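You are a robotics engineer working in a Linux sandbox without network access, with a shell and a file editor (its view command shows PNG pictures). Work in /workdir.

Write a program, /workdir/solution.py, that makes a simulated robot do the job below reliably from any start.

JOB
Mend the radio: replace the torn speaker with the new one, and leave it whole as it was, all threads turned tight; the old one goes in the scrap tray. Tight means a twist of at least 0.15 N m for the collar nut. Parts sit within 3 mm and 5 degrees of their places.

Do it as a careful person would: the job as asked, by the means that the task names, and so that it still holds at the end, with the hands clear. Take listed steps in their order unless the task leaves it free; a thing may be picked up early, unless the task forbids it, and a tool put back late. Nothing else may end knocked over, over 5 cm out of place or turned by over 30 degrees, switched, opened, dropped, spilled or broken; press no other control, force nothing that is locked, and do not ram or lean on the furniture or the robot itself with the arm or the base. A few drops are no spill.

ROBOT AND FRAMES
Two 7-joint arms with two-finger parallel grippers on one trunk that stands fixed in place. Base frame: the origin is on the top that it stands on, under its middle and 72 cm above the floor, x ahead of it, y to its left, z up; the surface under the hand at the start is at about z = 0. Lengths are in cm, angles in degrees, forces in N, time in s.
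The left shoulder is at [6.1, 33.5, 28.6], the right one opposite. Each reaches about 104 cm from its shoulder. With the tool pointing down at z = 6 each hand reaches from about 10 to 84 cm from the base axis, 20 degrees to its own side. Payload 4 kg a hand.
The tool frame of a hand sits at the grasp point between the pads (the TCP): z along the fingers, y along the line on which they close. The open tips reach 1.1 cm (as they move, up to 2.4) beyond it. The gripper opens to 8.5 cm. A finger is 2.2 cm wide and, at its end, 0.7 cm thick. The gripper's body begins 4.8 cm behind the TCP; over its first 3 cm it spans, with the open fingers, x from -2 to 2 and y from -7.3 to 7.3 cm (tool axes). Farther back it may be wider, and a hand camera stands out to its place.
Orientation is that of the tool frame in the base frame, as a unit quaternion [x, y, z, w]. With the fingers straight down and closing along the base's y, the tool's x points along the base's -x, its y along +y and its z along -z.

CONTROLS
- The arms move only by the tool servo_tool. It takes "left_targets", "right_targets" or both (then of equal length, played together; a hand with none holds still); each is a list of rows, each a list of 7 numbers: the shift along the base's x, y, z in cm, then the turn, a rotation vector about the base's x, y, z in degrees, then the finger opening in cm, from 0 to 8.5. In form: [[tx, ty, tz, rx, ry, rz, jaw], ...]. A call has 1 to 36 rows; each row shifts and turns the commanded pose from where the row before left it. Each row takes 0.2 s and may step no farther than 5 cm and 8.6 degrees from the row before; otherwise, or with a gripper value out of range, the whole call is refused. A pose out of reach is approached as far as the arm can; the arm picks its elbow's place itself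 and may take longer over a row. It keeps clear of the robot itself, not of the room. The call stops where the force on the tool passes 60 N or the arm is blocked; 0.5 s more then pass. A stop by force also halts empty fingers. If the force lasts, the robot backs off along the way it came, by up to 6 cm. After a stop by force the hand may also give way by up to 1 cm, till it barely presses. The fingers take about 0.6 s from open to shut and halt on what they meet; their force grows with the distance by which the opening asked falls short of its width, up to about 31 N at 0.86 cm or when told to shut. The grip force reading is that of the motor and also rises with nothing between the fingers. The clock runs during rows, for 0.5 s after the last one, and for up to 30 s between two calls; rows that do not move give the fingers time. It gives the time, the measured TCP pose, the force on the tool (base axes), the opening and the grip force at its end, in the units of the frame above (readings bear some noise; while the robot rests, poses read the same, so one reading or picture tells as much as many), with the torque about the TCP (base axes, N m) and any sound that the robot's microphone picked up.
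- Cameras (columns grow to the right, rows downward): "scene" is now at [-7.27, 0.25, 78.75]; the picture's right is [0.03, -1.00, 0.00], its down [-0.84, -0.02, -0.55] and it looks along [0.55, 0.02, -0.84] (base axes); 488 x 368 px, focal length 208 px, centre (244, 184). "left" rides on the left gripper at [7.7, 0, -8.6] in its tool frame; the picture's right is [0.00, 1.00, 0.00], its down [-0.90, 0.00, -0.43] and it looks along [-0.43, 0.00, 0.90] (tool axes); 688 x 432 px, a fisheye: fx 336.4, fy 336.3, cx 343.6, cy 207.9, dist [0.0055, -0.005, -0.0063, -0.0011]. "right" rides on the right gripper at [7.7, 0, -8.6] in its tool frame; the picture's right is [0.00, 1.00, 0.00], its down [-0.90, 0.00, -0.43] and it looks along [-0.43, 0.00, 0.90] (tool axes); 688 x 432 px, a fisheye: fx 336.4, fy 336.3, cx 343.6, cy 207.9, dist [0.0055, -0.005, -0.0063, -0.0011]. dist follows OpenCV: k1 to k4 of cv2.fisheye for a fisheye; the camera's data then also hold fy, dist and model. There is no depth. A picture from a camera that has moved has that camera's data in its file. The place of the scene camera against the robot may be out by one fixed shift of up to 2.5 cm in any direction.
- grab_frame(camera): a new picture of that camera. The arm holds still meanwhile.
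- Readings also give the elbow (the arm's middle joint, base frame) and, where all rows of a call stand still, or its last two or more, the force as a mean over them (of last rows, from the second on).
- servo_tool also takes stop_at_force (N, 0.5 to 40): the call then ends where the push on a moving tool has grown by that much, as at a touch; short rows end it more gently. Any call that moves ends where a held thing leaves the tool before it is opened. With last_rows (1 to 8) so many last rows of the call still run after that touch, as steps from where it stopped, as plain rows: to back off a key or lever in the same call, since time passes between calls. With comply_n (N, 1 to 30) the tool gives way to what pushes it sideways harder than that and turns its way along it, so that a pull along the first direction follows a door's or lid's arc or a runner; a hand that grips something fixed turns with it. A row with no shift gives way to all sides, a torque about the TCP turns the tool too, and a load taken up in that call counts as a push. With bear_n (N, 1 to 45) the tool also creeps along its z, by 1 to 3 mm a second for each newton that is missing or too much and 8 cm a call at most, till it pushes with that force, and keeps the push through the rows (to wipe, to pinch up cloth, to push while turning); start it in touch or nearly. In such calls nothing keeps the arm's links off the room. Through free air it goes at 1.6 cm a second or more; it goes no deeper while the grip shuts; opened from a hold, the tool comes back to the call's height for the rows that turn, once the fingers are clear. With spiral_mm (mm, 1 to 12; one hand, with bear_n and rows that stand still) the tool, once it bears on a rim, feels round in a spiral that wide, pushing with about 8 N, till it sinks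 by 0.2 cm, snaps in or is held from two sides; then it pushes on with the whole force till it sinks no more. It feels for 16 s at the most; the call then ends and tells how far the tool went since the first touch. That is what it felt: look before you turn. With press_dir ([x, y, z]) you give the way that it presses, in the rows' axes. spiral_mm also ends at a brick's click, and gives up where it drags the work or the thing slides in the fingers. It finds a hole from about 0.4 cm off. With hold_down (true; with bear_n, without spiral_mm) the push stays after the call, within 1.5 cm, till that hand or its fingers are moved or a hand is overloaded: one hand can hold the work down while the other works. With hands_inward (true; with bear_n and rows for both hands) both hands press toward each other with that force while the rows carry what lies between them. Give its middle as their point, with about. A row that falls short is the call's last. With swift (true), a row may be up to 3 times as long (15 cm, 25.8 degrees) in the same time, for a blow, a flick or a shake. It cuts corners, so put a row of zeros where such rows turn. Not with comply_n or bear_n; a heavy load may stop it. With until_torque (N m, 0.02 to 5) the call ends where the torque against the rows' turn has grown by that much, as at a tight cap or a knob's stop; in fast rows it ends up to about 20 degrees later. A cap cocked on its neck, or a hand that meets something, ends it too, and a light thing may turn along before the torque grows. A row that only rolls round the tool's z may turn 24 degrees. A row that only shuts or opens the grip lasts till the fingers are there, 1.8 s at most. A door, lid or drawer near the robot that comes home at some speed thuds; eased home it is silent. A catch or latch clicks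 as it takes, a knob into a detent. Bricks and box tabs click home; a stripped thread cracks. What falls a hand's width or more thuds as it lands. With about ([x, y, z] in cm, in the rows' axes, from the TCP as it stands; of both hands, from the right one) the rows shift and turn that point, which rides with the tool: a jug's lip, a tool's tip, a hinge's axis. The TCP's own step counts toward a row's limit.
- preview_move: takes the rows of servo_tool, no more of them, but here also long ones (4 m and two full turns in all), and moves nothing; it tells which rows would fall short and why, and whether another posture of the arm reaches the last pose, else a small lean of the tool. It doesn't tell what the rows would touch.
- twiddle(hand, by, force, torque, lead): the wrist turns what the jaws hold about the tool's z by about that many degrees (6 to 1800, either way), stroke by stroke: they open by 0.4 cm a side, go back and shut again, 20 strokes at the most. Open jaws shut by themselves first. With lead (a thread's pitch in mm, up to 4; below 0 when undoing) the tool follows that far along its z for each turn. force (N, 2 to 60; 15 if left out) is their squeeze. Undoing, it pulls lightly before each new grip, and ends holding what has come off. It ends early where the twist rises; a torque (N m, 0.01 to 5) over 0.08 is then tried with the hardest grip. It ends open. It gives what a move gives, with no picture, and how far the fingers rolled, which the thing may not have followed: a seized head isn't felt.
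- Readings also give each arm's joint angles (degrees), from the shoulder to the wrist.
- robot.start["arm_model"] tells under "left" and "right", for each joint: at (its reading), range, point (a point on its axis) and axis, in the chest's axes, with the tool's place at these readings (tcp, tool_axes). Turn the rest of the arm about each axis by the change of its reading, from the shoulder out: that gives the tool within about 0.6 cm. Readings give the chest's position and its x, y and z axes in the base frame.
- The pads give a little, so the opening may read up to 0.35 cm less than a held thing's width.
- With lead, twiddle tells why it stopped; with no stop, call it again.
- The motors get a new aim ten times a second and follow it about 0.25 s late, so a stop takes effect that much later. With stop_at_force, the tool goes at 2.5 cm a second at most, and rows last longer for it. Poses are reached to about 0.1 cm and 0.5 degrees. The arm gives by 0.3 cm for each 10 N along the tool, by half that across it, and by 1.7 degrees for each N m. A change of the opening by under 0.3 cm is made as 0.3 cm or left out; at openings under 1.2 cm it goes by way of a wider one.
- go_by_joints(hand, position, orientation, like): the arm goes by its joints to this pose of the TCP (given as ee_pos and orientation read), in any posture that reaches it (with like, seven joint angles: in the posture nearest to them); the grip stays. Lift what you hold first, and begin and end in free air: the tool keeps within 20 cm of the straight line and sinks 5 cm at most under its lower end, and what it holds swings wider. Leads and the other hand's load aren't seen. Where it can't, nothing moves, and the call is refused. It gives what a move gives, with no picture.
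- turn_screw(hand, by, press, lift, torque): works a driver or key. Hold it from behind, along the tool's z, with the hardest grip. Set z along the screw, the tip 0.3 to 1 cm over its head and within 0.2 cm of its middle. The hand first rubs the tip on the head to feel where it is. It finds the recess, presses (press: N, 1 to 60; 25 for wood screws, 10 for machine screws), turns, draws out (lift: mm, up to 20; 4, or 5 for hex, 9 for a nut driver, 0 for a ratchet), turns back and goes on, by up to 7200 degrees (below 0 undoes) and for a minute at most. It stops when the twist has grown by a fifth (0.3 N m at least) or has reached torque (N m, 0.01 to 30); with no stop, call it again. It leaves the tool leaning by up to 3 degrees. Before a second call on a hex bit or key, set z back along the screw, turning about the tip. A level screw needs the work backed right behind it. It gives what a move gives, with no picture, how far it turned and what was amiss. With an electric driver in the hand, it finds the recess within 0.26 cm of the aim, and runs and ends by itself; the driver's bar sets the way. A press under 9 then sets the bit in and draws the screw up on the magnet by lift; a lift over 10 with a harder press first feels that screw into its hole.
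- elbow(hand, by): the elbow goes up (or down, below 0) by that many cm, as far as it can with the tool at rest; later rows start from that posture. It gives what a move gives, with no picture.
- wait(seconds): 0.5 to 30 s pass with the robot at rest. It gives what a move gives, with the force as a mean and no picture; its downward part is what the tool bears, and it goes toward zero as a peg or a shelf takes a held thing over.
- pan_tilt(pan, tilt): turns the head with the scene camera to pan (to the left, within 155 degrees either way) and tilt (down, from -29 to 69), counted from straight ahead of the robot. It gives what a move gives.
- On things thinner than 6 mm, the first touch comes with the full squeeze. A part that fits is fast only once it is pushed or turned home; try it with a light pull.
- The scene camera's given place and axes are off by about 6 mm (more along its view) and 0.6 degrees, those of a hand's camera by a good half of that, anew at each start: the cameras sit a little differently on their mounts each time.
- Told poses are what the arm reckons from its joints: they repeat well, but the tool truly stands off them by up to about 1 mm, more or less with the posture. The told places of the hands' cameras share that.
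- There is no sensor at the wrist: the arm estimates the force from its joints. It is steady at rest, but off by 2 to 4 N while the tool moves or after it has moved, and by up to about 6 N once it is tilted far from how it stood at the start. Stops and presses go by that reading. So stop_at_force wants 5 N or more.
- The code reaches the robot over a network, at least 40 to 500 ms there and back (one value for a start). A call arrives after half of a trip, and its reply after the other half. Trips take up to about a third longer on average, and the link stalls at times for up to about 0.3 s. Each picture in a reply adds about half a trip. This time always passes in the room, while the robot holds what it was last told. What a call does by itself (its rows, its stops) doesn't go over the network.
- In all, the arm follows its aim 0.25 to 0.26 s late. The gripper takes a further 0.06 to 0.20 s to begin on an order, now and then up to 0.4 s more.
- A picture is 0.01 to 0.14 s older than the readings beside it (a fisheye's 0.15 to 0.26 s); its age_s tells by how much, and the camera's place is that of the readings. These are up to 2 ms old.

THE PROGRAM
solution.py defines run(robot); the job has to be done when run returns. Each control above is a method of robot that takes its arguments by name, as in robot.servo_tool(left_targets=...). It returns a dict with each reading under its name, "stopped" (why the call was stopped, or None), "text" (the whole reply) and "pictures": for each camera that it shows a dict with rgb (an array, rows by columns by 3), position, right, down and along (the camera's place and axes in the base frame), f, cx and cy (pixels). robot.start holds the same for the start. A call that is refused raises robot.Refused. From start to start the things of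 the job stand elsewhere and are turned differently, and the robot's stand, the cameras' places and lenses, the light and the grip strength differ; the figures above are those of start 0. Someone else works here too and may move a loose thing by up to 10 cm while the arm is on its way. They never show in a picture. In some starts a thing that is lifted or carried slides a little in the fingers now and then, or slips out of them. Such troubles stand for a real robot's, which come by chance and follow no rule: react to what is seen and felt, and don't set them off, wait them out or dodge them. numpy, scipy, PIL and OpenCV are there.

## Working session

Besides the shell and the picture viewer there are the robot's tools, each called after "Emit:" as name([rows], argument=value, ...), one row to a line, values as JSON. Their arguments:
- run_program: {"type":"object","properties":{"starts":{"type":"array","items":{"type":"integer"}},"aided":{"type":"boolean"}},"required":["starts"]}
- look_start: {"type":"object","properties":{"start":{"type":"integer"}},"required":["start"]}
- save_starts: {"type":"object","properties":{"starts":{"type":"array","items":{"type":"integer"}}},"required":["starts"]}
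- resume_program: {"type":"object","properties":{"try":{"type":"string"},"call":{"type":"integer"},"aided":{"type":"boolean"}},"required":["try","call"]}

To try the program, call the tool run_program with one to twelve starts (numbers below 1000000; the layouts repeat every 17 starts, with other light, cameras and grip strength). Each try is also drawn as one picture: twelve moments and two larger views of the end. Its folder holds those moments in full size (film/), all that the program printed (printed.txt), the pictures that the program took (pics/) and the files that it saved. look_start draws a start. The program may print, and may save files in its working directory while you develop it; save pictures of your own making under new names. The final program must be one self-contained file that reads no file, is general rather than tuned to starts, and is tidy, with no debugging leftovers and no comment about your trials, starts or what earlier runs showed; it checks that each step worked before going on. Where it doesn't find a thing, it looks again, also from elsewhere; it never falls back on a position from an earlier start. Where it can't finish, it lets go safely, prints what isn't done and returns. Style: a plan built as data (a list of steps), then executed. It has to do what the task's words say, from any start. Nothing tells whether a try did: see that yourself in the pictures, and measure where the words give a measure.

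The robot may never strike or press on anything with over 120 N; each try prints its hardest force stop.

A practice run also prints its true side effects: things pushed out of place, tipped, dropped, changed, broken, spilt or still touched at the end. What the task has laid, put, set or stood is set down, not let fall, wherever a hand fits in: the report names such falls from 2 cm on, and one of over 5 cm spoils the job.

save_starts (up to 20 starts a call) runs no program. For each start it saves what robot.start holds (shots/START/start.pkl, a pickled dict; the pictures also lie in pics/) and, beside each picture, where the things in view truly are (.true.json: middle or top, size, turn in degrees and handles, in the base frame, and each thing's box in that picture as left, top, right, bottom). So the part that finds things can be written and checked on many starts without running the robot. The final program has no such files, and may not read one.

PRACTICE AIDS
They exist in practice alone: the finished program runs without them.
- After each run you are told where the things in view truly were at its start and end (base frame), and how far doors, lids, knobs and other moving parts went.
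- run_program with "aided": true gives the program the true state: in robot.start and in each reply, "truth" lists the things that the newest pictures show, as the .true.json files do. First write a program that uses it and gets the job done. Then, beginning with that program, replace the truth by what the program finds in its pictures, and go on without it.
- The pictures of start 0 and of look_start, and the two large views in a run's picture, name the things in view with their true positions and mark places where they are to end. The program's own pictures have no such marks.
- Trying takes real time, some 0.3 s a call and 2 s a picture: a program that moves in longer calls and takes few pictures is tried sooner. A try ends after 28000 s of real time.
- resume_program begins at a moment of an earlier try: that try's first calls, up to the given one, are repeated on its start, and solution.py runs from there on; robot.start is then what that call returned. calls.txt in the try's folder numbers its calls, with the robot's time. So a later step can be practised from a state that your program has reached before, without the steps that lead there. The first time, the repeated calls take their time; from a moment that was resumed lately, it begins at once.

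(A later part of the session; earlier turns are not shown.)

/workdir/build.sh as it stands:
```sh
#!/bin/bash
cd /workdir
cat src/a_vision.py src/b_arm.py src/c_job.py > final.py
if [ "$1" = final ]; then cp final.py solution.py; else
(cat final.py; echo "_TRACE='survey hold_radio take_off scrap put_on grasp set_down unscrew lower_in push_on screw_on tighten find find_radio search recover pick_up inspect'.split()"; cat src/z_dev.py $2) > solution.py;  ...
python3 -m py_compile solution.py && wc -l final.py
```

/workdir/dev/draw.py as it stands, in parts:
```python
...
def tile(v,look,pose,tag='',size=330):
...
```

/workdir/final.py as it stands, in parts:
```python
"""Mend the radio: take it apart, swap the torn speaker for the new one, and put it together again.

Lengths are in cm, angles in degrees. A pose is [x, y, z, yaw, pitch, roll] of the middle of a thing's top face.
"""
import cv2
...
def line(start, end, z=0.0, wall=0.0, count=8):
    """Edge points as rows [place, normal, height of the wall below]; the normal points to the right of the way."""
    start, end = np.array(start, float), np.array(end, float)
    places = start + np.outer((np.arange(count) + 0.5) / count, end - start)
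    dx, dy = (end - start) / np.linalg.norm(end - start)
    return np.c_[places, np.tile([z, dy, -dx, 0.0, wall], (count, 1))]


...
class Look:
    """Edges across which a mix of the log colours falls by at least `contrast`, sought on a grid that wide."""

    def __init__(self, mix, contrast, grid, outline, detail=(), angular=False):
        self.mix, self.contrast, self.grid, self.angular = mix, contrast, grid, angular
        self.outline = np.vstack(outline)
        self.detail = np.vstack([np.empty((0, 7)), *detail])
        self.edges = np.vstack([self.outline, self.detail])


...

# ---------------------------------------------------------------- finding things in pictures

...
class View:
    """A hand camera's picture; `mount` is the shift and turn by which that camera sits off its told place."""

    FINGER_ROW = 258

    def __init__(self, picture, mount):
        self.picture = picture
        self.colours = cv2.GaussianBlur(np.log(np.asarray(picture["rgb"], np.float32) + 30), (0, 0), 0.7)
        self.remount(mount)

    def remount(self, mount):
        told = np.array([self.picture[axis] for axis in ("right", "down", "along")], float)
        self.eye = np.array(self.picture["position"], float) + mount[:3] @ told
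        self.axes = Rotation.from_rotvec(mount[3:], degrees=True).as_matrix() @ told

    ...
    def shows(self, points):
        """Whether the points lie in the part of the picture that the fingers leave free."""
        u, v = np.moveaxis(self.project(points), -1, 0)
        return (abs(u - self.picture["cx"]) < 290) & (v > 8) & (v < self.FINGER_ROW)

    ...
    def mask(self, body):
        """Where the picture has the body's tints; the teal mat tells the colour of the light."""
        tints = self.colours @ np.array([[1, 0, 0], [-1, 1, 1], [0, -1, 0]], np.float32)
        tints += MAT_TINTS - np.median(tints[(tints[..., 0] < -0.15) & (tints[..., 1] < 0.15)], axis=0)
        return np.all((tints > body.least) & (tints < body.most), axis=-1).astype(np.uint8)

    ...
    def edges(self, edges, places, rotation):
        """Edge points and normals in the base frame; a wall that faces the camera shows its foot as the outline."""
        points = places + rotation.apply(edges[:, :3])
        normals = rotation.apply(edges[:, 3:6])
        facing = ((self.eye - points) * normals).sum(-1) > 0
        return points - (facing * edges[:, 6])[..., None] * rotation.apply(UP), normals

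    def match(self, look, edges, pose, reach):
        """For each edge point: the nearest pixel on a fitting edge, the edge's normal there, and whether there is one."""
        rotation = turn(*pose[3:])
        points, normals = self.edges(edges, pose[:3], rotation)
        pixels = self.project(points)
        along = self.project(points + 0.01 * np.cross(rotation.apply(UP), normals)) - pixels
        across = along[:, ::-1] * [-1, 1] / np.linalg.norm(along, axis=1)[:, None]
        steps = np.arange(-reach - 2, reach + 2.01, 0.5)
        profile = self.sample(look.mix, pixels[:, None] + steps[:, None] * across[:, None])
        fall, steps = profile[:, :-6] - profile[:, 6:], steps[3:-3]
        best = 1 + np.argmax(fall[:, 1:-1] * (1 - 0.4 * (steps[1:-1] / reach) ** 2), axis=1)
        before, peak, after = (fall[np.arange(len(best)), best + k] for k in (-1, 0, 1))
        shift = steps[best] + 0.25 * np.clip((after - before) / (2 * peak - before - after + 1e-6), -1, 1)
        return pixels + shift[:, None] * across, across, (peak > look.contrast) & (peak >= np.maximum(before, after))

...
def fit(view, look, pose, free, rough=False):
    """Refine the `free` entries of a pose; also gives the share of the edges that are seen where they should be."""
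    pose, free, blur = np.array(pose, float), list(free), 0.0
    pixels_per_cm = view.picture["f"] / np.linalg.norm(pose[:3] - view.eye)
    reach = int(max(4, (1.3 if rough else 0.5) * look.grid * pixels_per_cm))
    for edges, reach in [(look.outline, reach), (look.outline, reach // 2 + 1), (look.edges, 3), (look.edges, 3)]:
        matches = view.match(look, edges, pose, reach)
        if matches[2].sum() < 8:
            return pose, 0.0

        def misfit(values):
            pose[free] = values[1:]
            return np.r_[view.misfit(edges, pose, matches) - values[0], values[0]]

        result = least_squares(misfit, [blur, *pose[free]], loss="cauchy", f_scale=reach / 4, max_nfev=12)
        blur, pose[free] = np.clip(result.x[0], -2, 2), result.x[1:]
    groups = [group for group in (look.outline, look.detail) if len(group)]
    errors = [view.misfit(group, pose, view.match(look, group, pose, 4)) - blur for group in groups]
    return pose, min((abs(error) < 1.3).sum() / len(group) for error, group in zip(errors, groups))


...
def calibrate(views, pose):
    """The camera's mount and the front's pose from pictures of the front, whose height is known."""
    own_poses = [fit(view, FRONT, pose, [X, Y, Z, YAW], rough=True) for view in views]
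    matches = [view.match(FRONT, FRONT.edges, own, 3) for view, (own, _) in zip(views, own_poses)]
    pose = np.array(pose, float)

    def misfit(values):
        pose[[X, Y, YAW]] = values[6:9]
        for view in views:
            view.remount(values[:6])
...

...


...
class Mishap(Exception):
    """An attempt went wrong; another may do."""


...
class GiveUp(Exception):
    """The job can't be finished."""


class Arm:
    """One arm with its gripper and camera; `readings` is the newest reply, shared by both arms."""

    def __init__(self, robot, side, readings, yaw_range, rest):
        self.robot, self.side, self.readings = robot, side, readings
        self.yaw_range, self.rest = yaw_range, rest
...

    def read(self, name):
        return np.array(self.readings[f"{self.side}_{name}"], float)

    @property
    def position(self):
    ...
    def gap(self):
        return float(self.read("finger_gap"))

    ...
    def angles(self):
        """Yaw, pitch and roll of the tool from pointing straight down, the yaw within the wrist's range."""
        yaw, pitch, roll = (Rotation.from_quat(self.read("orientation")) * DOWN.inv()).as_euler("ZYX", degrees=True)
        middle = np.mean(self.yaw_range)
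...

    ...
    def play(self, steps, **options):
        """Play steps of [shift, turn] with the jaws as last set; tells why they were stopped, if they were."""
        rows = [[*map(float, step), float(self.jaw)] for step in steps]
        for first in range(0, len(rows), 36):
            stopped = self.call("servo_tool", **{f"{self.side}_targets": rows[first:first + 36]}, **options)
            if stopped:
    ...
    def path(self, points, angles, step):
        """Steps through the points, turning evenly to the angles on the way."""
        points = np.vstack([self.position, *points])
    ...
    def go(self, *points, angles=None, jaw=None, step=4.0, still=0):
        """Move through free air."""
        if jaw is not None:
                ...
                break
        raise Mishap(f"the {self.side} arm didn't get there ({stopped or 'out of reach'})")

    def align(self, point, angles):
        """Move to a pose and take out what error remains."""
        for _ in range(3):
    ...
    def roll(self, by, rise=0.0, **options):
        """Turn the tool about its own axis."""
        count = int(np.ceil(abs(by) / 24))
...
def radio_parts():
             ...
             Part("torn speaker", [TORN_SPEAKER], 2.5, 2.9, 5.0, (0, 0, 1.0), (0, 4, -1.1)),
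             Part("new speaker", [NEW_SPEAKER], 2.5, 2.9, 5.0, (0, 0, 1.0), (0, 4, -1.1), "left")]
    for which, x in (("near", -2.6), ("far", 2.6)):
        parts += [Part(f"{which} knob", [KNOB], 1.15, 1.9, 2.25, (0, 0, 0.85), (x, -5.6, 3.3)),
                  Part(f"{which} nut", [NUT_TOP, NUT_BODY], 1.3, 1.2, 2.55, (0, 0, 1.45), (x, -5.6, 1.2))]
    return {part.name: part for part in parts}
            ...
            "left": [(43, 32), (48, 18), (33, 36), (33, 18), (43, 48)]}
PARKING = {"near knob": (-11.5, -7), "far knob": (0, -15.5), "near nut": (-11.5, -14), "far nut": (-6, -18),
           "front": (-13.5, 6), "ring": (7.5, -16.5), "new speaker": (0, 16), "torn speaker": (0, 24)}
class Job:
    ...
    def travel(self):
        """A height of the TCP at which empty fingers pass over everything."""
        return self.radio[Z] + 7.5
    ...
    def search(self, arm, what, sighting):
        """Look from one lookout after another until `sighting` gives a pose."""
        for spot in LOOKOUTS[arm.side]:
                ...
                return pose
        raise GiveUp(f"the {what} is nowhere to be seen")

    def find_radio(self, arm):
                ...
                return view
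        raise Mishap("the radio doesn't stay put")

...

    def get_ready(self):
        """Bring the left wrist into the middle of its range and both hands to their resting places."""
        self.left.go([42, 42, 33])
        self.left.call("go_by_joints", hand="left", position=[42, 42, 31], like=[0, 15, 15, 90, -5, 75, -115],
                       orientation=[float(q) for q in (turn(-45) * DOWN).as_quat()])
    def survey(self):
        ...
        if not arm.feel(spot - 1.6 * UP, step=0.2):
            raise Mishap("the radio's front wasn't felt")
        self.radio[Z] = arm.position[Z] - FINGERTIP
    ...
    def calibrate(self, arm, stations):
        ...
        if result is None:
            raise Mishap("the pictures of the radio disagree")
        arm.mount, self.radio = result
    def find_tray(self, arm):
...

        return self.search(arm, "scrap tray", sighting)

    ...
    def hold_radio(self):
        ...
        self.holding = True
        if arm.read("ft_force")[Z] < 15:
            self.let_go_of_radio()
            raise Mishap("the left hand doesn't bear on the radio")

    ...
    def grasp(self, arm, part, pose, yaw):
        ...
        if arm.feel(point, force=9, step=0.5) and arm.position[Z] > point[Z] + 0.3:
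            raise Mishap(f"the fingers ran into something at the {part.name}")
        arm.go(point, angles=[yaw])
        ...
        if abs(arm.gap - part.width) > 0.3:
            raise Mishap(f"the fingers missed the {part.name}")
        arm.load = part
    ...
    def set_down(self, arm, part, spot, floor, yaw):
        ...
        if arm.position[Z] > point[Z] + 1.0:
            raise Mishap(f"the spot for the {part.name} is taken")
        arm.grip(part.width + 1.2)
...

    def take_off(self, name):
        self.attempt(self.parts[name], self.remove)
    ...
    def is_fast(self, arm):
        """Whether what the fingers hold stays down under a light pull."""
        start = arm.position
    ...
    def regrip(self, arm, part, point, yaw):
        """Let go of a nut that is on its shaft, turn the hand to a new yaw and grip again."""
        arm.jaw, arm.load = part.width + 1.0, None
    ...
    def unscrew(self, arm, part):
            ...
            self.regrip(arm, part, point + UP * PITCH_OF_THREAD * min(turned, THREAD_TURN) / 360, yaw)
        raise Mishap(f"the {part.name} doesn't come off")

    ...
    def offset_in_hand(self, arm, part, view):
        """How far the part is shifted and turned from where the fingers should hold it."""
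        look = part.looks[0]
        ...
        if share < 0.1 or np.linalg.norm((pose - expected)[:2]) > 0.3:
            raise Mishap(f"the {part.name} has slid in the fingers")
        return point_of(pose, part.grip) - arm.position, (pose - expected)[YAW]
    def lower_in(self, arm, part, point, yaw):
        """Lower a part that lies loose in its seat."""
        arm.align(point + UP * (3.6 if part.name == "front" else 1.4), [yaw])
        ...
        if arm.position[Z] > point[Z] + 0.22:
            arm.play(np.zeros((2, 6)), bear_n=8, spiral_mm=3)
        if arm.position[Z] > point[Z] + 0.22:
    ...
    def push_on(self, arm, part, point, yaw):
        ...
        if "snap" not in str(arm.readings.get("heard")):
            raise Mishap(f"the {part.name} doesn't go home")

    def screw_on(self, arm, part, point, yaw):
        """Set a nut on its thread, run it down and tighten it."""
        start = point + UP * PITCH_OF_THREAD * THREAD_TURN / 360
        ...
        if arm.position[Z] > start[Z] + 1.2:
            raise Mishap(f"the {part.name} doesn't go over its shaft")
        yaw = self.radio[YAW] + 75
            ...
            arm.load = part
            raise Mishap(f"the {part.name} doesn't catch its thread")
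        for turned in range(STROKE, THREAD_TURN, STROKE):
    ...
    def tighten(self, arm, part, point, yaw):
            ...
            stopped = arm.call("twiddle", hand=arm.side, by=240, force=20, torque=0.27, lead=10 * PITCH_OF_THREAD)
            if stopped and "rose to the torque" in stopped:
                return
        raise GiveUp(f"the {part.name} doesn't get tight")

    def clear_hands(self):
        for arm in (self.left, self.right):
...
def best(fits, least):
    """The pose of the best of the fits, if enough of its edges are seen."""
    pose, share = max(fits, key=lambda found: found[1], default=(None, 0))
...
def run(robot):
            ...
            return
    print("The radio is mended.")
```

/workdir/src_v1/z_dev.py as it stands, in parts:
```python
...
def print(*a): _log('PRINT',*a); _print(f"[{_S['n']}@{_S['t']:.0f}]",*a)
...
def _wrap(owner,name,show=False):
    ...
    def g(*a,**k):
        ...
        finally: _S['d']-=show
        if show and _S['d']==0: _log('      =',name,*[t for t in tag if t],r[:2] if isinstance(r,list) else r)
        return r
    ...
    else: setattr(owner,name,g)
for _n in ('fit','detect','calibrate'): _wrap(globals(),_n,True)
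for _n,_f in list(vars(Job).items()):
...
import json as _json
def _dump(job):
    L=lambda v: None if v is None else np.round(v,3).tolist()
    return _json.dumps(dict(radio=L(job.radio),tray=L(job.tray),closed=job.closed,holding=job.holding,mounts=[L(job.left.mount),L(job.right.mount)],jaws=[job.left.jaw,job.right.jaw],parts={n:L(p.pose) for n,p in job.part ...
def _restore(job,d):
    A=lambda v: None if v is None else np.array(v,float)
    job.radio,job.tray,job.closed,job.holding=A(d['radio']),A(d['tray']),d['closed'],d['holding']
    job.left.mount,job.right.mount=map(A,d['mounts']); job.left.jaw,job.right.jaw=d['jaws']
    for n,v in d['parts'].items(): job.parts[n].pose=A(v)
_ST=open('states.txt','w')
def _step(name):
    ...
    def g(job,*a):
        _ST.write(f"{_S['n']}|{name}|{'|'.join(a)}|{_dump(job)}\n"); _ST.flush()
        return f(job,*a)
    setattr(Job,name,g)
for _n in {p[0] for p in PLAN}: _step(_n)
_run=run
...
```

View /workdir/m2.png

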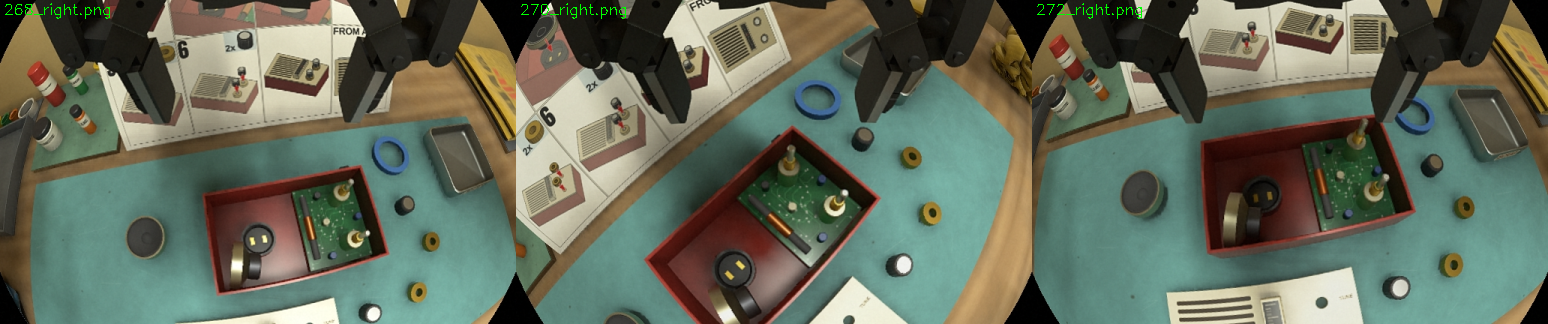

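```bash
cd /workdir && cat > src/a_vision.py <<'EOF'
"""Mend the radio: take it apart, swap the torn speaker for the new one, and put it together again.

Lengths are in cm, angles in degrees. A pose is [x, y, z, yaw, pitch, roll] of the middle of a thing's top face.
"""
import cv2
import numpy as np
from scipy.optimize import least_squares
from scipy.spatial.transform import Rotation

X, Y, Z, YAW, PITCH, ROLL = range(6)
UP = np.array([0.0, 0.0, 1.0])


def turn(yaw, pitch=0.0, roll=0.0):
    return Rotation.from_euler("ZYX", [yaw, pitch, roll], degrees=True)


def wrap(angle, period=360.0):
    return (angle + period / 2) % period - period / 2


def point_of(pose, local):
    return pose[:3] + turn(*pose[3:]).apply(local)


def apart(a, b):
    """The level distance between places."""
    return np.linalg.norm(np.asarray(a)[..., :2] - np.asarray(b)[..., :2], axis=-1)


def lean_of(pose):
    """By how much, and toward which yaw, a thing's axis leans from upright."""
    x, y, z = turn(*pose[3:]).apply(UP)
    return np.degrees(np.arctan2(np.hypot(x, y), z)), np.degrees(np.arctan2(y, x))


def grid(centre, radius, step):
    ticks = np.arange(-radius, radius + step / 2, step)
    return np.asarray(centre)[:3] + np.stack(np.meshgrid(ticks, ticks, [0.0]), -1).reshape(-1, 3)


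# ---------------------------------------------------------------- what the things look like

def line(start, end, z=0.0, wall=0.0, count=8):
    """Edge points as rows [place, normal, height of the wall below]; the normal points to the right of the way."""
    start, end = np.array(start, float), np.array(end, float)
    places = start + np.outer((np.arange(count) + 0.5) / count, end - start)
    dx, dy = (end - start) / np.linalg.norm(end - start)
    return np.c_[places, np.tile([z, dy, -dx, 0.0, wall], (count, 1))]


def box(x0, x1, y0, y1, z=0.0, wall=0.0, step=1.0, hollow=False):
    corners = [(x0, y0), (x1, y0), (x1, y1), (x0, y1)][::-1 if hollow else 1]
    sides = zip(corners, corners[1:] + corners[:1])
    return np.vstack([line(a, b, z, wall, max(1, int(apart(a, b) / step))) for a, b in sides])


def circle(radius, z=0.0, wall=0.0, count=32, hollow=False):
    angles = np.arange(count) * 2 * np.pi / count
    outward = np.c_[np.cos(angles), np.sin(angles), np.zeros(count)]
    return np.c_[radius * outward + z * UP, -outward if hollow else outward, np.full(count, wall)]


class Look:
    """Edges across which a mix of the log colours falls by at least `contrast`, sought on a grid that wide."""

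    def __init__(self, mix, contrast, step, outline, detail=(), angular=False):
        self.mix, self.contrast, self.step, self.angular = mix, contrast, step, angular
        self.outline = np.vstack(outline)
        self.detail = np.vstack([np.empty((0, 7)), *detail])
        self.edges = np.vstack([self.outline, self.detail])


GRILLE = [box(0.82 * i - 0.13, 0.82 * i + 0.27, 0.63, 7.98, step=1.2, hollow=True) for i in range(-5, 6)]
DIAL = box(-3.7, 3.7, -1.88, -0.52, z=1.4, step=0.7, hollow=True)
FRONT = Look((1, 0, 0), 0.15, 0.9, [box(-5.3, 5.3, -9, 9, step=0.8)], [DIAL, *GRILLE], angular=True)
CASE = Look((1, -1, 0), 0.3, 0.9, [box(-5.3, 5.3, -9, 9, wall=4.6, step=0.6)], angular=True)
TRAY = Look((1, -1, 0), 0.08, 0.9, [box(-5.45, 5.45, -5.95, 5.95)], angular=True)
KNOB = Look((0, -1, 0), 0.2, 0.2, [circle(1.09, wall=1.9), circle(0.83, hollow=True)])
NUT_TOP = Look((1, -0.7, 0), 0.1, 0.2, [circle(1.29, count=40)])
NUT_SIDE = Look((1, 0, -1), 0.2, 0.25, [circle(1.29, wall=1.2, count=40)])
RING = Look((-0.3, -0.7, 1), 0.1, 0.3, [circle(2.9, wall=1.0), circle(2.1, wall=0.5, hollow=True)])
NEW_SPEAKER = Look((-0.5, -0.5, 0), 0.15, 0.25, [circle(2.27, count=48)])
TORN_SPEAKER = Look((1, -1, 0), 0.12, 0.3, [circle(2.5, count=48)])


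class Body:
    """A round part however it lies: its profile as (radius, z), the leans at which it rests, the bounds of its tints.

    Tints are the logs of red over green, of green over blue, and of green over the mat's green.
    Within `cap` of the axis, the top face has another tint.
    """

    def __init__(self, profile, leans, least, most, cap=0.0):
        self.leans, self.least, self.most = leans, least, most
        rows, profile = [], np.array(profile, float)
        for start, end in zip(profile, profile[1:]):
            outward, upward = (end - start)[::-1] * [-1, 1] / apart(start, end)
            for radius, z in np.linspace(start, end, 2 + int(apart(start, end) / 0.7)):
                ring = circle(radius, z, count=24)
                rows.append(np.c_[ring[:, :3], outward * ring[:, 3:6] + upward * UP])
        self.points, self.normals = np.hsplit(np.vstack(rows), 2)
        self.tinted = np.linalg.norm(self.points, axis=1) > cap
        self.radius, self.height = profile[:, 0].max(), -profile[:, 1].min()
        self.waist = UP * profile[profile[:, 0] == self.radius, 1].mean()


MAT_TINTS = (-0.28, 0.02, 0.0)
KNOB_BODY = Body([(0.2, 0), (0.65, 0), (0.95, -0.01), (1.14, -0.2), (1.14, -1.9), (0.4, -1.9)],
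                 (0, 90, 180), (-0.15, -0.2, -9), (0.2, 0.25, -0.25), cap=0.8)
NUT_BODY = Body([(0.75, 0), (1.28, 0), (1.28, -0.8), (0.95, -0.8), (0.95, -1.2), (0.75, -1.2)],
                (0, 90, 180), (-0.5, 0.4, -9), (0.45, 9, 9))
RING_BODY = Body([(2.15, 0), (2.9, 0), (2.9, -1), (2.55, -1), (2.55, -0.5), (2.15, -0.5)],
                 (0, 40, 90), (-9, -9, -9), (0, -0.2, 9))
SPEAKER_BODY = Body([(0.5, 0), (2.5, 0), (2.5, -1), (1.3, -1.5), (1.3, -2.9), (0.5, -2.9)],
                    (0, 58, 90, 180), (-0.16, -0.2, -9), (0.22, 0.45, 9))


# ---------------------------------------------------------------- finding things in pictures

def sample(layer, pixels):
    layer, pixels = np.asarray(layer, np.float32), pixels.astype(np.float32)
    return np.vstack([cv2.remap(layer, pixels[i:i + 30000], None, cv2.INTER_LINEAR, borderMode=cv2.BORDER_REPLICATE)
                      for i in range(0, len(pixels), 30000)])


class View:
    """A hand camera's picture; `mount` is the shift and turn by which that camera sits off its told place."""

    FINGER_ROW = 258

    def __init__(self, picture, mount):
        self.picture = picture
        self.colours = cv2.GaussianBlur(np.log(np.asarray(picture["rgb"], np.float32) + 30), (0, 0), 0.7)
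        self.remount(mount)

    def remount(self, mount):
        told = np.array([self.picture[axis] for axis in ("right", "down", "along")], float)
        self.eye = np.array(self.picture["position"], float) + mount[:3] @ told
        self.axes = Rotation.from_rotvec(mount[3:], degrees=True).as_matrix() @ told

    def project(self, points):
        lens = self.picture
        x, y, z = np.moveaxis((points - self.eye) @ self.axes.T, -1, 0)
        radius = np.hypot(x, y) + 1e-9
        angle = np.arctan2(radius, z)
        scale = angle * np.polyval([*lens["dist"][::-1], 1], angle ** 2) / radius
        return np.stack([lens["cx"] + lens["f"] * x * scale, lens["cy"] + lens["fy"] * y * scale], -1)

    def pixels_per_cm(self, point):
        return self.picture["f"] / np.linalg.norm(point[:3] - self.eye)

    def shows(self, points):
        """Whether the points lie in the part of the picture that the fingers leave free."""
        u, v = np.moveaxis(self.project(points), -1, 0)
        return (abs(u - self.picture["cx"]) < 290) & (v > 8) & (v < self.FINGER_ROW)

    def mixed(self, mix):
        return self.colours @ np.array(mix, np.float32)

    def mask(self, body):
        """Where the picture has the body's tints; the teal mat tells the colour of the light."""
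        tints = self.mixed([[1, 0, 0], [-1, 1, 1], [0, -1, 0]])
        teal = (tints[..., 0] < -0.15) & (abs(tints[..., 1]) < 0.15)
        if teal.any():
            tints += MAT_TINTS - np.median(tints[teal], axis=0)
        return np.all((tints > body.least) & (tints < body.most), axis=-1).astype(np.uint8)

    def edges(self, edges, places, rotation):
        """Edge points and normals in the base frame; a wall that faces the camera shows its foot as the outline."""
        points = places + rotation.apply(edges[:, :3])
        normals = rotation.apply(edges[:, 3:6])
        facing = ((self.eye - points) * normals).sum(-1) > 0
        return points - (facing * edges[:, 6])[..., None] * rotation.apply(UP), normals

    def match(self, look, edges, pose, reach):
        """For each edge point: the nearest pixel on a fitting edge, the edge's normal there, and whether there is one."""
        rotation = turn(*pose[3:])
        points, normals = self.edges(edges, pose[:3], rotation)
        pixels = self.project(points)
        along = self.project(points + 0.01 * np.cross(rotation.apply(UP), normals)) - pixels
        across = along[:, ::-1] * [-1, 1] / np.linalg.norm(along, axis=1)[:, None]
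        steps = np.arange(-reach - 2, reach + 2.01, 0.5)
        profile = sample(self.mixed(look.mix), pixels[:, None] + steps[:, None] * across[:, None])
        fall, steps = profile[:, :-6] - profile[:, 6:], steps[3:-3]
        nearest = 1 + np.argmax(fall[:, 1:-1] * (1 - 0.4 * (steps[1:-1] / reach) ** 2), axis=1)
        before, peak, after = (fall[np.arange(len(nearest)), nearest + k] for k in (-1, 0, 1))
        shift = steps[nearest] + 0.25 * np.clip((after - before) / (2 * peak - before - after + 1e-6), -1, 1)
        return pixels + shift[:, None] * across, across, (peak > look.contrast) & (peak >= np.maximum(before, after))

    def misfit(self, edges, pose, matches):
        pixels, across, found = matches
        points, _ = self.edges(edges, pose[:3], turn(*pose[3:]))
        return ((self.project(points) - pixels) * across).sum(1)[found]


def fit(view, look, pose, free, rough=False):
    """Refine the `free` entries of a pose; also gives the share of the edges that are seen where they should be."""
    pose, free, blur = np.array(pose, float), list(free), 0.0
    reach = int(np.clip((1.3 if rough else 0.5) * look.step * view.pixels_per_cm(pose), 4, 60))
    for edges, reach in [(look.outline, reach), (look.outline, reach // 2 + 1), (look.edges, 3), (look.edges, 3)]:
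        matches = view.match(look, edges, pose, reach)
        if matches[2].sum() < 8:
            return pose, 0.0

        def misfit(values):
            pose[free] = values[1:]
            return np.r_[view.misfit(edges, pose, matches) - values[0], values[0]]

        result = least_squares(misfit, [blur, *pose[free]], loss="cauchy", f_scale=reach / 4, max_nfev=12)
        blur, pose[free] = np.clip(result.x[0], -2, 2), result.x[1:]
    groups = [group for group in (look.outline, look.detail) if len(group)]
    errors = [view.misfit(group, pose, view.match(look, group, pose, 4)) - blur for group in groups]
    return pose, min((abs(error) < 1.3).sum() / len(group) for error, group in zip(errors, groups))


def detect(view, look, guess, radius, yaws=(0,), free=None, keep=4):
    """Fit the look at its likeliest places within `radius` of the guess; gives each pose with the share seen."""
    places = grid(guess, radius, look.step)
    places = places[view.shows(places)]
    if not len(places):
        return []
    layer, scores = view.mixed(look.mix), []
    for yaw in yaws:
        points, normals = view.edges(look.outline[::2], places[:, None], turn(guess[YAW] + yaw, *guess[PITCH:]))
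        inside, outside = (sample(layer, view.project(points + side * 0.8 * look.step * normals)) for side in (-1, 1))
        scores.append(np.tanh((inside - outside) / (2 * look.contrast)).mean(1))
    scores, fits = np.array(scores), []
    for _ in range(keep):
        yaw, place = np.unravel_index(scores.argmax(), scores.shape)
        if scores[yaw, place] < 0.2:
            break
        start = [*places[place], guess[YAW] + yaws[yaw], *guess[PITCH:]]
        fits.append(fit(view, look, start, free or ([X, Y, YAW] if look.angular else [X, Y]), rough=True))
        alike = abs(wrap(np.array(yaws) - yaws[yaw])) < 45
        scores[np.ix_(alike, apart(places, places[place]) < 5 * look.step)] = 0
    return fits


def best(fits, least):
    """The pose of the best of the fits, if enough of its edges are seen."""
    pose, share = max(fits, key=lambda found: found[1], default=(None, 0))
    return pose if share >= least else None


def calibrate(views, pose):
    """The camera's mount and the front's pose from pictures of the front, whose height is known."""
    own_poses = [fit(view, FRONT, pose, [X, Y, Z, YAW], rough=True) for view in views]
    if min(share for _, share in own_poses) < 0.45:
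        return None
    matches = [view.match(FRONT, FRONT.edges, own, 3) for view, (own, _) in zip(views, own_poses)]
    pose = np.array(pose, float)

    def misfit(values):
        pose[[X, Y, YAW]] = values[6:9]
        for view in views:
            view.remount(values[:6])
        pixels = [view.misfit(FRONT.edges, pose, found) - values[9] for view, found in zip(views, matches)]
        return np.concatenate([*pixels, np.tile(0.5 * values[3:6], 8)])

    start = least_squares(misfit, np.r_[np.zeros(6), pose[[X, Y, YAW]], 0.0], loss="soft_l1").x
    result = least_squares(misfit, start, loss="cauchy", f_scale=0.5)
    return (result.x[:6], pose) if np.median(abs(misfit(result.x))) < 0.6 else None


def patches(view, body, places, keep=3):
    """Those of the places at which the picture shows a lone patch of the body's tints, the clearest first."""
    places, found = places[view.shows(places)], []
    if not len(places):
        return found
    on, around = (np.vstack([circle(body.radius * scale, count=12)[:, :3] for scale in scales])
                  for scales in ((0.3, 0.6, 0.9), (1.6, 2.1)))
    mask = view.mask(body)
    scores = np.subtract(*(sample(mask, view.project(places[:, None] + rings)).mean(1) for rings in (on, around)))
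    while len(found) < keep and scores.max() > 0.15:
        found.append(places[scores.argmax()])
        scores[apart(places, found[-1]) < 1.5 * body.radius] = 0
    return found


def fit_body(views, body, middle, floor=None):
    """The pose in which the body has the outline of its tints, or None; with a floor, it rests on that."""
    layers = []
    for view in views:
        mask = view.mask(body)
        pixels = cv2.distanceTransform(1 - mask, cv2.DIST_L2, 5) - cv2.distanceTransform(mask, cv2.DIST_L2, 5)
        layers.append(cv2.GaussianBlur(np.clip(pixels, -99, 99), (0, 0), 0.8) / view.pixels_per_cm(middle))
    directions = circle(1, count=24)[:, :2]
    free = [X, Y, Z, PITCH, ROLL] if floor is None else [X, Y, YAW]
    scales = np.where(np.array([*free, X]) < YAW, 1.0, 30.0)

    def errors(pose, slack, blur):
        rotation = turn(*pose[3:])
        points, normals = pose[:3] + rotation.apply(body.points), rotation.apply(body.normals)
        for view, layer in zip(views, layers):
            pixels, rays = view.project(points), view.eye - points
            beyond = np.tanh((sample(layer, pixels[None])[0] + blur) / slack)
            seen = np.clip(4 * (rays * normals).sum(1) / np.linalg.norm(rays, axis=1), 1e-6, 1)
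            outline = beyond[np.argmax(pixels @ directions.T, axis=0)]
            surface = np.maximum(0, np.where(body.tinted, beyond, -beyond))
            yield np.r_[outline / np.sqrt(len(outline)), surface * np.sqrt(seen / seen.sum())]

    def refine(start, slack, steps):
        pose = start.copy()

        def misfit(values):
            pose[free] = values[:-1]
            return np.concatenate([*errors(pose, slack, values[-1]), 4 * values[-1:]])

        def slopes(values):
            here = misfit(values)
            return np.transpose([(misfit(values + step) - here) / step.sum() for step in np.diag(0.02 * scales)])

        result = least_squares(misfit, [*pose[free], 0], slopes, x_scale=scales, max_nfev=steps)
        pose[free] = result.x[:-1]
        return result.cost, pose, sorted(error @ error for error in errors(pose, slack, result.x[-1]))

    starts = [np.r_[middle + turn(yaw, lean).apply(UP) * body.height / 2, yaw, lean, 0]
              for lean in body.leans for yaw in range(0, 360, 45 if lean % 180 else 360)]
    if floor is not None:
        for start in starts:
            start[Z] += floor - point_of(start, body.points)[:, Z].min()
    rough = sorted((refine(start, 0.6, 8) for start in starts), key=lambda found: found[0])
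    _, pose, misfits = min((refine(found[1], 0.2, 25) for found in rough[:8]), key=lambda found: found[0])
    return pose if np.mean(misfits[:2]) < 0.5 else None
EOF
cat > src/b_arm.py <<'EOF'


# ---------------------------------------------------------------- the arms

DOWN = Rotation.from_quat([0, 1, 0, 0])
OPEN, SHUT = 8.5, 0.0
HALF_FINGER = 1.1
SPAN = 66


def fingertip(gap):
    """How far the fingertips reach beyond the TCP at that opening."""
    return np.interp(gap, [2.5, 3.5, 5.0, 6.5, 8.5], [2.42, 2.32, 2.08, 1.76, 1.07])


class Mishap(Exception):
    """An attempt went wrong; another may do."""


class GiveUp(Exception):
    """The job can't be finished."""


class Arm:
    """One arm with its gripper and camera; `readings` is the newest reply, shared by both arms.

    `bench` is the place and yaw at which the arm can tilt its hand far both ways close over the mat.
    """

    def __init__(self, robot, readings, side, shoulder, yaw_range, rest, bench, lookouts):
        self.robot, self.readings, self.side = robot, readings, side
        self.shoulder, self.yaw_range, self.rest, self.bench, self.lookouts = shoulder, yaw_range, rest, bench, lookouts
        self.mount = np.zeros(6)
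        self.jaw = self.ajar = OPEN
        self.load, self.load_gap, self.hang = None, 0.0, 0.0

    def read(self, name):
        return np.array(self.readings[f"{self.side}_{name}"], float)

    @property
    def position(self):
        return self.read("ee_pos")

    @property
    def gap(self):
        return float(self.read("finger_gap"))

    @property
    def angles(self):
        """Yaw, pitch and roll of the tool from pointing straight down, the yaw within the wrist's range."""
        yaw, pitch, roll = (Rotation.from_quat(self.read("orientation")) * DOWN.inv()).as_euler("ZYX", degrees=True)
        middle = np.mean(self.yaw_range)
        return np.array([middle + wrap(yaw - middle), pitch, roll])

    def hold(self, part, hang):
        """Note that the fingers hold a part whose lowest point is that far below the TCP."""
        self.load, self.load_gap, self.hang = part, self.gap, hang
        part.seated = False

    def call(self, control, **arguments):
        """Run a control and tell why it stopped, if it did; a load that is gone is marked as fallen here."""
        try:
            reply = getattr(self.robot, control)(**arguments)
        except self.robot.Refused as refusal:
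            raise Mishap(f"{control} was refused: {refusal}") from None
        self.readings.clear()
        self.readings.update(reply)
        if self.load and (self.gap < min(self.load_gap - 0.6, 1.3) or "left the tool" in str(reply["stopped"])):
            part, self.load = self.load, None
            part.fallen, part.pose = True, np.r_[self.position, self.angles]
            raise Mishap(f"the {part.name} slipped out")
        return reply["stopped"]

    def play(self, steps, **options):
        """Play steps of [shift, turn] with the jaws as last set; tells why they were stopped, if they were."""
        rows = [[*map(float, step), float(self.jaw)] for step in steps]
        for first in range(0, len(rows), 36):
            stopped = self.call("servo_tool", **{f"{self.side}_targets": rows[first:first + 36]}, **options)
            if stopped:
                return stopped
        return None

    def path(self, points, angles, step):
        """Steps through the points, turning evenly to the angles on the way."""
        points = np.vstack([self.position, *points])
        start = self.angles
        change = np.zeros(3) if angles is None else np.r_[angles, 0, 0][:3] - start
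        lengths = np.linalg.norm(np.diff(points, axis=0), axis=1) + 1e-6
        counts = np.ceil(lengths * max(1 / step, abs(change).sum() / 8 / lengths.sum())).astype(int)
        shifts = np.repeat(np.diff(points, axis=0) / counts[:, None], counts, axis=0)
        turns = Rotation.from_euler("ZYX", np.linspace(start, start + change, len(shifts) + 1), degrees=True)
        return np.c_[shifts, (turns[1:] * turns[:-1].inv()).as_rotvec(degrees=True)]

    def go(self, *points, angles=None, jaw=None, step=4.0, still=0):
        """Move through free air."""
        if jaw is not None:
            self.set_jaw(jaw)
        for way in (points, points[-1:]):
            stopped = self.play([*self.path(way, angles, step), *np.zeros((still, 6))])
            turned = angles is None or abs(wrap(np.r_[angles, 0, 0][:3] - self.angles)).max() < 5
            if turned and np.linalg.norm(self.position - points[-1]) < 0.6:
                return
            if stopped:
                break
        raise Mishap(f"the {self.side} arm didn't get there ({stopped or 'out of reach'})")

    def align(self, point, angles):
        """Move to a pose and take out what error remains."""
        for _ in range(3):
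            self.go(point, angles=angles, step=2.0, still=1)
            if apart(self.position, point) < 0.05:
                break

    def feel(self, point, force=7, step=0.3):
        """Move slowly toward a point; tells whether something was met on the way."""
        return bool(self.play(self.path([point], None, step), stop_at_force=force))

    def rise(self, height, step=2.0):
        if self.position[Z] < height - 0.3:
            self.go([*self.position[:2], height], step=step)

    def set_jaw(self, jaw):
        self.jaw = min(jaw, OPEN)
        if jaw != SHUT:
            self.load, self.ajar = None, self.jaw

    def grip(self, jaw):
        self.set_jaw(jaw)
        self.play(np.zeros((1, 6)))

    def roll(self, by, rise=0.0, **options):
        """Turn the tool about its own axis."""
        count = int(np.ceil(abs(by) / 24)) or 1
        return self.play([[0, 0, rise / count, 0, 0, by / count]] * count, **options)

    def within_reach(self, place):
        return self.shoulder + (place[:2] - self.shoulder) * min(1, SPAN / apart(place, self.shoulder))

    def look(self):
        return View(self.robot.grab_frame(camera=self.side)["pictures"][self.side], self.mount)
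EOF
cat > src/c_job.py <<'EOF'


# ---------------------------------------------------------------- the things and the room they take

RADIO_HEIGHT, RIM, SHAFT_TOP = 5.0, -0.4, 2.8
TRAY_HEIGHT, TRAY_FLOOR = 2.8, 0.4
THREAD_PITCH, THREAD_TURN, STROKE = 0.1, 2160, 240


def walls(x, y, top):
    """Blocks round a rectangle; a block is [x, y, half length, half width, radius, top] in a thing's frame."""
    return [(x, 0, 0, y, 0.15, top), (-x, 0, 0, y, 0.15, top), (0, y, x, 0, 0.15, top), (0, -y, x, 0, 0.15, top)]


FRONT_BLOCKS = np.array([(0, 0, 5.3, 9, 0, 0), (0, -1.2, 4, 0.9, 0, 1.4)])
TRAY_BLOCKS = np.array([*walls(5.4, 5.7, 0), (0, 0, 5.4, 5.7, 0, TRAY_FLOOR - TRAY_HEIGHT)])
CASE_BLOCKS = np.array([*walls(5.15, 8.85, RIM), (0, 0, 5, 9, 0, -4.6), (0, 4, 0, 0, 1.7, -3.3),
                        (0, -4.5, 5, 4.3, 0, -2.9), *[(x, -5.6, 0, 0, 0.45, SHAFT_TOP) for x in (-2.6, 2.6)],
                        *[(x, -5.6, 0, 0, 0.9, -0.8) for x in (-2.6, 2.6)]])


def relief(places, things, floor, margin=0.0):
    """The greatest height within `margin` of each place, of a floor with things, each a pose and its blocks."""
    heights = np.full(places.shape[:-1], float(floor))
    for pose, blocks in things:
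        local = ((places - pose[:3]) @ turn(pose[YAW]).as_matrix())[..., None, :2]
        distance = np.linalg.norm(np.maximum(0, abs(local - blocks[:, :2]) - blocks[:, 2:4]), axis=-1)
        heights = np.maximum(heights, np.where(distance <= blocks[:, 4] + margin, pose[Z] + blocks[:, 5], floor).max(-1))
    return heights


class Part:
    """A part of the radio. `grip` is the TCP's place in its frame, `width` the opening there; `seat` and `parking`
    are in the frame of the radio's front. `fixing` is "push" or "thread" for what sits on a shaft."""

    def __init__(self, name, looks, body, width, grip, seat, parking, fixing=None, side="right", seated=True):
        self.name, self.looks, self.body, self.width, self.fixing, self.side = name, looks, body, width, fixing, side
        self.grip, self.seat, self.parking = np.array(grip, float), np.array(seat, float), np.array([*parking, 0.0])
        self.height = body.height if body else 0.8
        self.blocks = np.array([(0, 0, 0, 0, body.radius, 0)]) if body else FRONT_BLOCKS
        self.seated, self.fallen, self.pose = seated, False, None

    def ground(self, places, yaw, things, floor, margin):
        """The greatest height under the part and within `margin` of it, at each of the places."""
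        _, _, length, width, radius, _ = self.blocks[0]
        footprint = turn(yaw).apply(grid(np.zeros(3), 1, 0.25) * [length, width, 0])
        return relief(places[:, None] + np.unique(footprint, axis=0), things, floor, radius + margin).max(1)


def radio_parts():
    parts = [Part("front", [FRONT], None, 1.8, (0, -1.2, 2.6), (0, 0, 0), (-13.5, 6)),
             Part("ring", [RING], RING_BODY, 5.8, (0, 0, 1.1), (0, 4, -0.6), (7.5, -16.5)),
             Part("torn speaker", [TORN_SPEAKER], SPEAKER_BODY, 5.0, (0, 0, 1.0), (0, 4, -1.1), (-11, -26)),
             Part("new speaker", [NEW_SPEAKER], SPEAKER_BODY, 5.0, (0, 0, 1.0), (0, 4, -1.1), (0, 17),
                  side="left", seated=False)]
    for which, x, knob, nut in (("near", -2.6, (-11.5, -7), (-11.5, -14)), ("far", 2.6, (0, -15.5), (-6, -18))):
        parts += [Part(f"{which} knob", [KNOB], KNOB_BODY, 2.25, (0, 0, 0.85), (x, -5.6, 3.3), knob, "push"),
                  Part(f"{which} nut", [NUT_TOP, NUT_SIDE], NUT_BODY, 2.55, (0, 0, 1.45), (x, -5.6, 1.2), nut, "thread")]
    return {part.name: part for part in parts}


def grips_from_above(points, yaws, things, floor):
    """Ways to pinch a cloud of points with the fingers down, as (merit, TCP, yaw, width, opening)."""
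    middle, bottom, top = points.mean(0), points[:, Z].min(), points[:, Z].max()
    finger = [(0.0, 0.35, 0.5, (-0.75, 0, 0.75)), (3.7, 1.2, 1.3, (-0.3, 0.3)), (6.0, 2.0, 2.0, (0,))]
    for yaw in yaws:
        rotation = turn(yaw)
        local = rotation.inv().apply(points - middle * [1, 1, 0])
        for along in np.arange(-1.6, 1.7, 0.4):
            for tip in np.arange(max(bottom + 0.2, top - 4.5), top - 0.3, 0.25):
                held = local[(abs(local[:, X] - along) < HALF_FINGER) & (local[:, Z] > tip)]
                if len(held) < 6 or np.ptp(held[:, Y]) < 0.8:
                    continue
                one, other = (held[side * held[:, Y] > (side * held[:, Y]).max() - 0.1].mean(0) for side in (-1, 1))
                width, contact = np.ptp(held[:, Y]), (one + other) / 2
                merit = (min(one[Z] - tip, other[Z] - tip, 0.8) - 2.5 * np.linalg.norm((one - other)[[X, Z]]) / width
                         - 0.4 * abs(contact[X] - along) - 0.2 * apart(contact, (0, 0)) - 0.05 * (top - tip))
                centre = middle * [1, 1, 0] + rotation.apply([along, contact[Y], tip])
                for room, cost in ((1.4, 0.0), (0.7, 0.2)):
                    clear = all(relief(centre + rotation.apply([(x, side * ((width + room) / 2 + out), 0)
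                                                                for x in xs for side in (-1, 1)]),
                                       things, floor, margin).max() < tip + height - 0.15
                                for height, out, margin, xs in finger)
                    if clear:
                        yield merit - cost, centre + fingertip(width) * UP, yaw, width, width + room
                        break


# ---------------------------------------------------------------- the job

class Job:
    def __init__(self, robot):
        readings = dict(robot.start)
        self.left = Arm(robot, readings, "left", np.array([6.1, 33.5]), (-190, -10), (38, 50, 26), (42, 44, -100),
                        [(43, 32), (48, 18), (33, 36), (33, 18), (43, 48)])
        self.right = Arm(robot, readings, "right", np.array([6.1, -33.5]), (-165, 75), (38, -14, 25), (31, -9, -70),
                         [(43, 14), (43, -6), (33, 14), (33, -6), (40, 24)])
        self.parts = radio_parts()
        self.front = self.parts["front"]
        self.radio = self.tray = self.empty_tray = None
        self.holding, self.bumps, self.tried_yaws = False, [], []

    @property
    def mat(self):
        return self.radio[Z] - RADIO_HEIGHT

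    @property
    def travel(self):
        """A height of the TCP at which empty fingers pass over everything."""
        return 20.0 if self.radio is None else self.radio[Z] + 7.5

    def seat_of(self, part):
        return np.r_[point_of(self.radio, part.seat), self.radio[3:]]

    def pose_of(self, part):
        return self.seat_of(part) if part.seated else part.pose

    def hand_yaw(self, part, pose):
        """The yaw for the hand at a part; at round parts it is one that suits the flats of knobs and nuts."""
        return self.radio[YAW] - 15 if part.body else pose[YAW]

    def things(self, without=None):
        """The pose and the blocks of everything whose place is known."""
        things = [(self.radio, CASE_BLOCKS), (self.tray, TRAY_BLOCKS), *self.bumps]
        things += [(self.pose_of(part), part.blocks) for part in self.parts.values() if part is not without]
        return [thing for thing in things if thing[0] is not None]

    def use(self, side):
        """The arm of that side, with the other one out of its way unless it steadies the radio."""
        arm, other = (self.left, self.right) if side == "left" else (self.right, self.left)
        if not self.holding and np.linalg.norm(other.position - other.rest) > 3:
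            self.retire(other)
        return arm

    def retire(self, arm):
        arm.rise(self.travel + 2)
        arm.go(arm.rest, angles=[min(0, arm.yaw_range[1] - 20)], jaw=OPEN)

    # ------------------------------------------------------------ looking

    def look_at(self, arm, point, height, yaw=0.0, ahead=3.5):
        yaw = np.clip(yaw, *arm.yaw_range)
        place = arm.within_reach(np.asarray(point)[:2] + turn(yaw).apply([ahead, 0, 0])[:2])
        arm.rise(min(height, self.travel))
        level = max(height, min(arm.position[Z], self.travel))
        arm.go([*place, level], *[[*place, height]] * int(level > height + 0.3), angles=[yaw], jaw=OPEN, still=1)
        return arm.look()

    def search(self, arm, what, sighting, first=()):
        """Look from one lookout after another until `sighting` gives a pose."""
        for spot in [*first, *arm.lookouts]:
            pose = sighting(self.look_at(arm, spot, 26, ahead=0), np.array(spot[:2], float))
            if pose is not None:
                return pose
        raise Mishap(f"the {what} is nowhere to be seen")

    def find_radio(self, arm):
        """Measure the radio's pose from close by, following it if it has been moved; gives the last view."""
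        look, drop = (FRONT, np.zeros(6)) if self.front.seated else (CASE, np.r_[RIM * UP, 0, 0, 0])

        def sighting(view, centre, radius=20):
            return best(detect(view, look, np.r_[centre[:2], (self.radio + drop)[2:]], radius, range(-40, 41, 10)), 0.45)

        for _ in range(4):
            view = self.look_at(arm, point_of(self.radio, [0, -3 if self.holding else 0, 0]), self.radio[Z] + 10,
                                self.radio[YAW])
            pose = best([fit(view, look, self.radio + drop, [X, Y, YAW])], 0.55)
            if pose is None:
                pose = sighting(view, self.radio, 12)
            if pose is None:
                pose = self.search(arm, "radio", sighting)
            moved, self.radio = apart(pose, self.radio), pose - drop
            if moved < 1.5:
                return view
        raise Mishap("the radio doesn't stay put")

    def find_tray(self, arm):
        """Measure the tray's pose; gives the colours of its floor from a standpoint that goes with it."""
        def sighting(view, spot):
            fits = detect(view, TRAY, np.r_[spot, self.mat + TRAY_HEIGHT, 0, 0, 0], 22, range(0, 180, 10), keep=6)
            return best([found for found in fits if apart(found[0], self.radio) > 11], 0.4)

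        self.tray = self.search(arm, "scrap tray", sighting, [] if self.tray is None else [self.tray])
        view = self.look_at(arm, self.tray, 20)
        floor = grid(self.tray[:3] + (TRAY_FLOOR - TRAY_HEIGHT) * UP, 4.4, 0.2)
        return sample(view.colours, view.project(floor[apart(floor, self.tray) < 4.35])[None])[0]

    def tray_is_filled(self, arm):
        change = self.find_tray(arm) - self.empty_tray
        return np.mean(abs(change - np.median(change, axis=0)).max(1) > 0.15) > 0.1

    def is_other_part(self, part, pose):
        others = [self.pose_of(other) for other in self.parts.values() if other is not part and other.body is part.body]
        return any(other is not None and np.linalg.norm(pose[:3] - other[:3]) < 1.2 for other in others)

    def sight(self, view, part, centre, radius):
        """The part's pose in a picture, if it stands upright on the mat there."""
        guess = np.r_[centre[:2], self.mat + part.height, (self.radio if part.body else part.pose)[YAW], 0, 0]
        fits = [found for look in part.looks
                for found in detect(view, look, guess, radius, range(-40, 41, 10) if look.angular else (0,))]
        things = self.things(without=part)
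        return best([(pose, share) for pose, share in fits if relief(pose[:3], things, self.mat, 0.5) == self.mat], 0.6)

    def find(self, arm, part):
        """Measure from close by where a part stands on the mat, following it if it has been moved."""
        for _ in range(4):
            pose = self.sight(self.look_at(arm, part.pose, self.travel), part, part.pose, 12)
            if pose is None:
                pose = self.sight(self.look_at(arm, part.pose, 26, ahead=0), part, part.pose, 14)
            if pose is None:
                break
            moved, part.pose = apart(pose, part.pose), pose
            if moved < 2.5:
                return
        part.fallen = True
        raise Mishap(f"the {part.name} doesn't stand where it was")

    # ------------------------------------------------------------ getting ready

    def get_ready(self):
        """Bring the left wrist into the middle of its range."""
        self.left.go([42, 42, 33])
        self.left.call("go_by_joints", hand="left", position=[42, 42, 31], like=[0, 15, 15, 90, -5, 75, -115],
                       orientation=[float(q) for q in (turn(-45) * DOWN).as_quat()])

    def measure_radio(self):
        """Find the radio, feel its height, and calibrate both hand cameras on its grille."""
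        arm = self.use("right")
        self.radio = self.search(arm, "radio", lambda view, spot: best(
            detect(view, FRONT, np.r_[spot, RADIO_HEIGHT, 0, 0, 0], 22, range(0, 360, 10), [X, Y, Z, YAW]), 0.5))
        self.radio[YAW] = wrap(self.radio[YAW])
        spot = point_of(self.radio, [0, 4.5, fingertip(SHUT)])
        arm.go([*spot[:2], self.travel], spot + 1.6 * UP, jaw=SHUT)
        felt = arm.feel(spot - 1.6 * UP, step=0.2)
        self.radio[Z] = arm.position[Z] - fingertip(SHUT)
        arm.rise(self.travel)
        if not felt:
            raise Mishap("the radio's front wasn't felt")
        self.calibrate(arm, [((3, -7), 11, 25), ((0, 5), 11, -60), ((-3, -3), 9.5, -150)])
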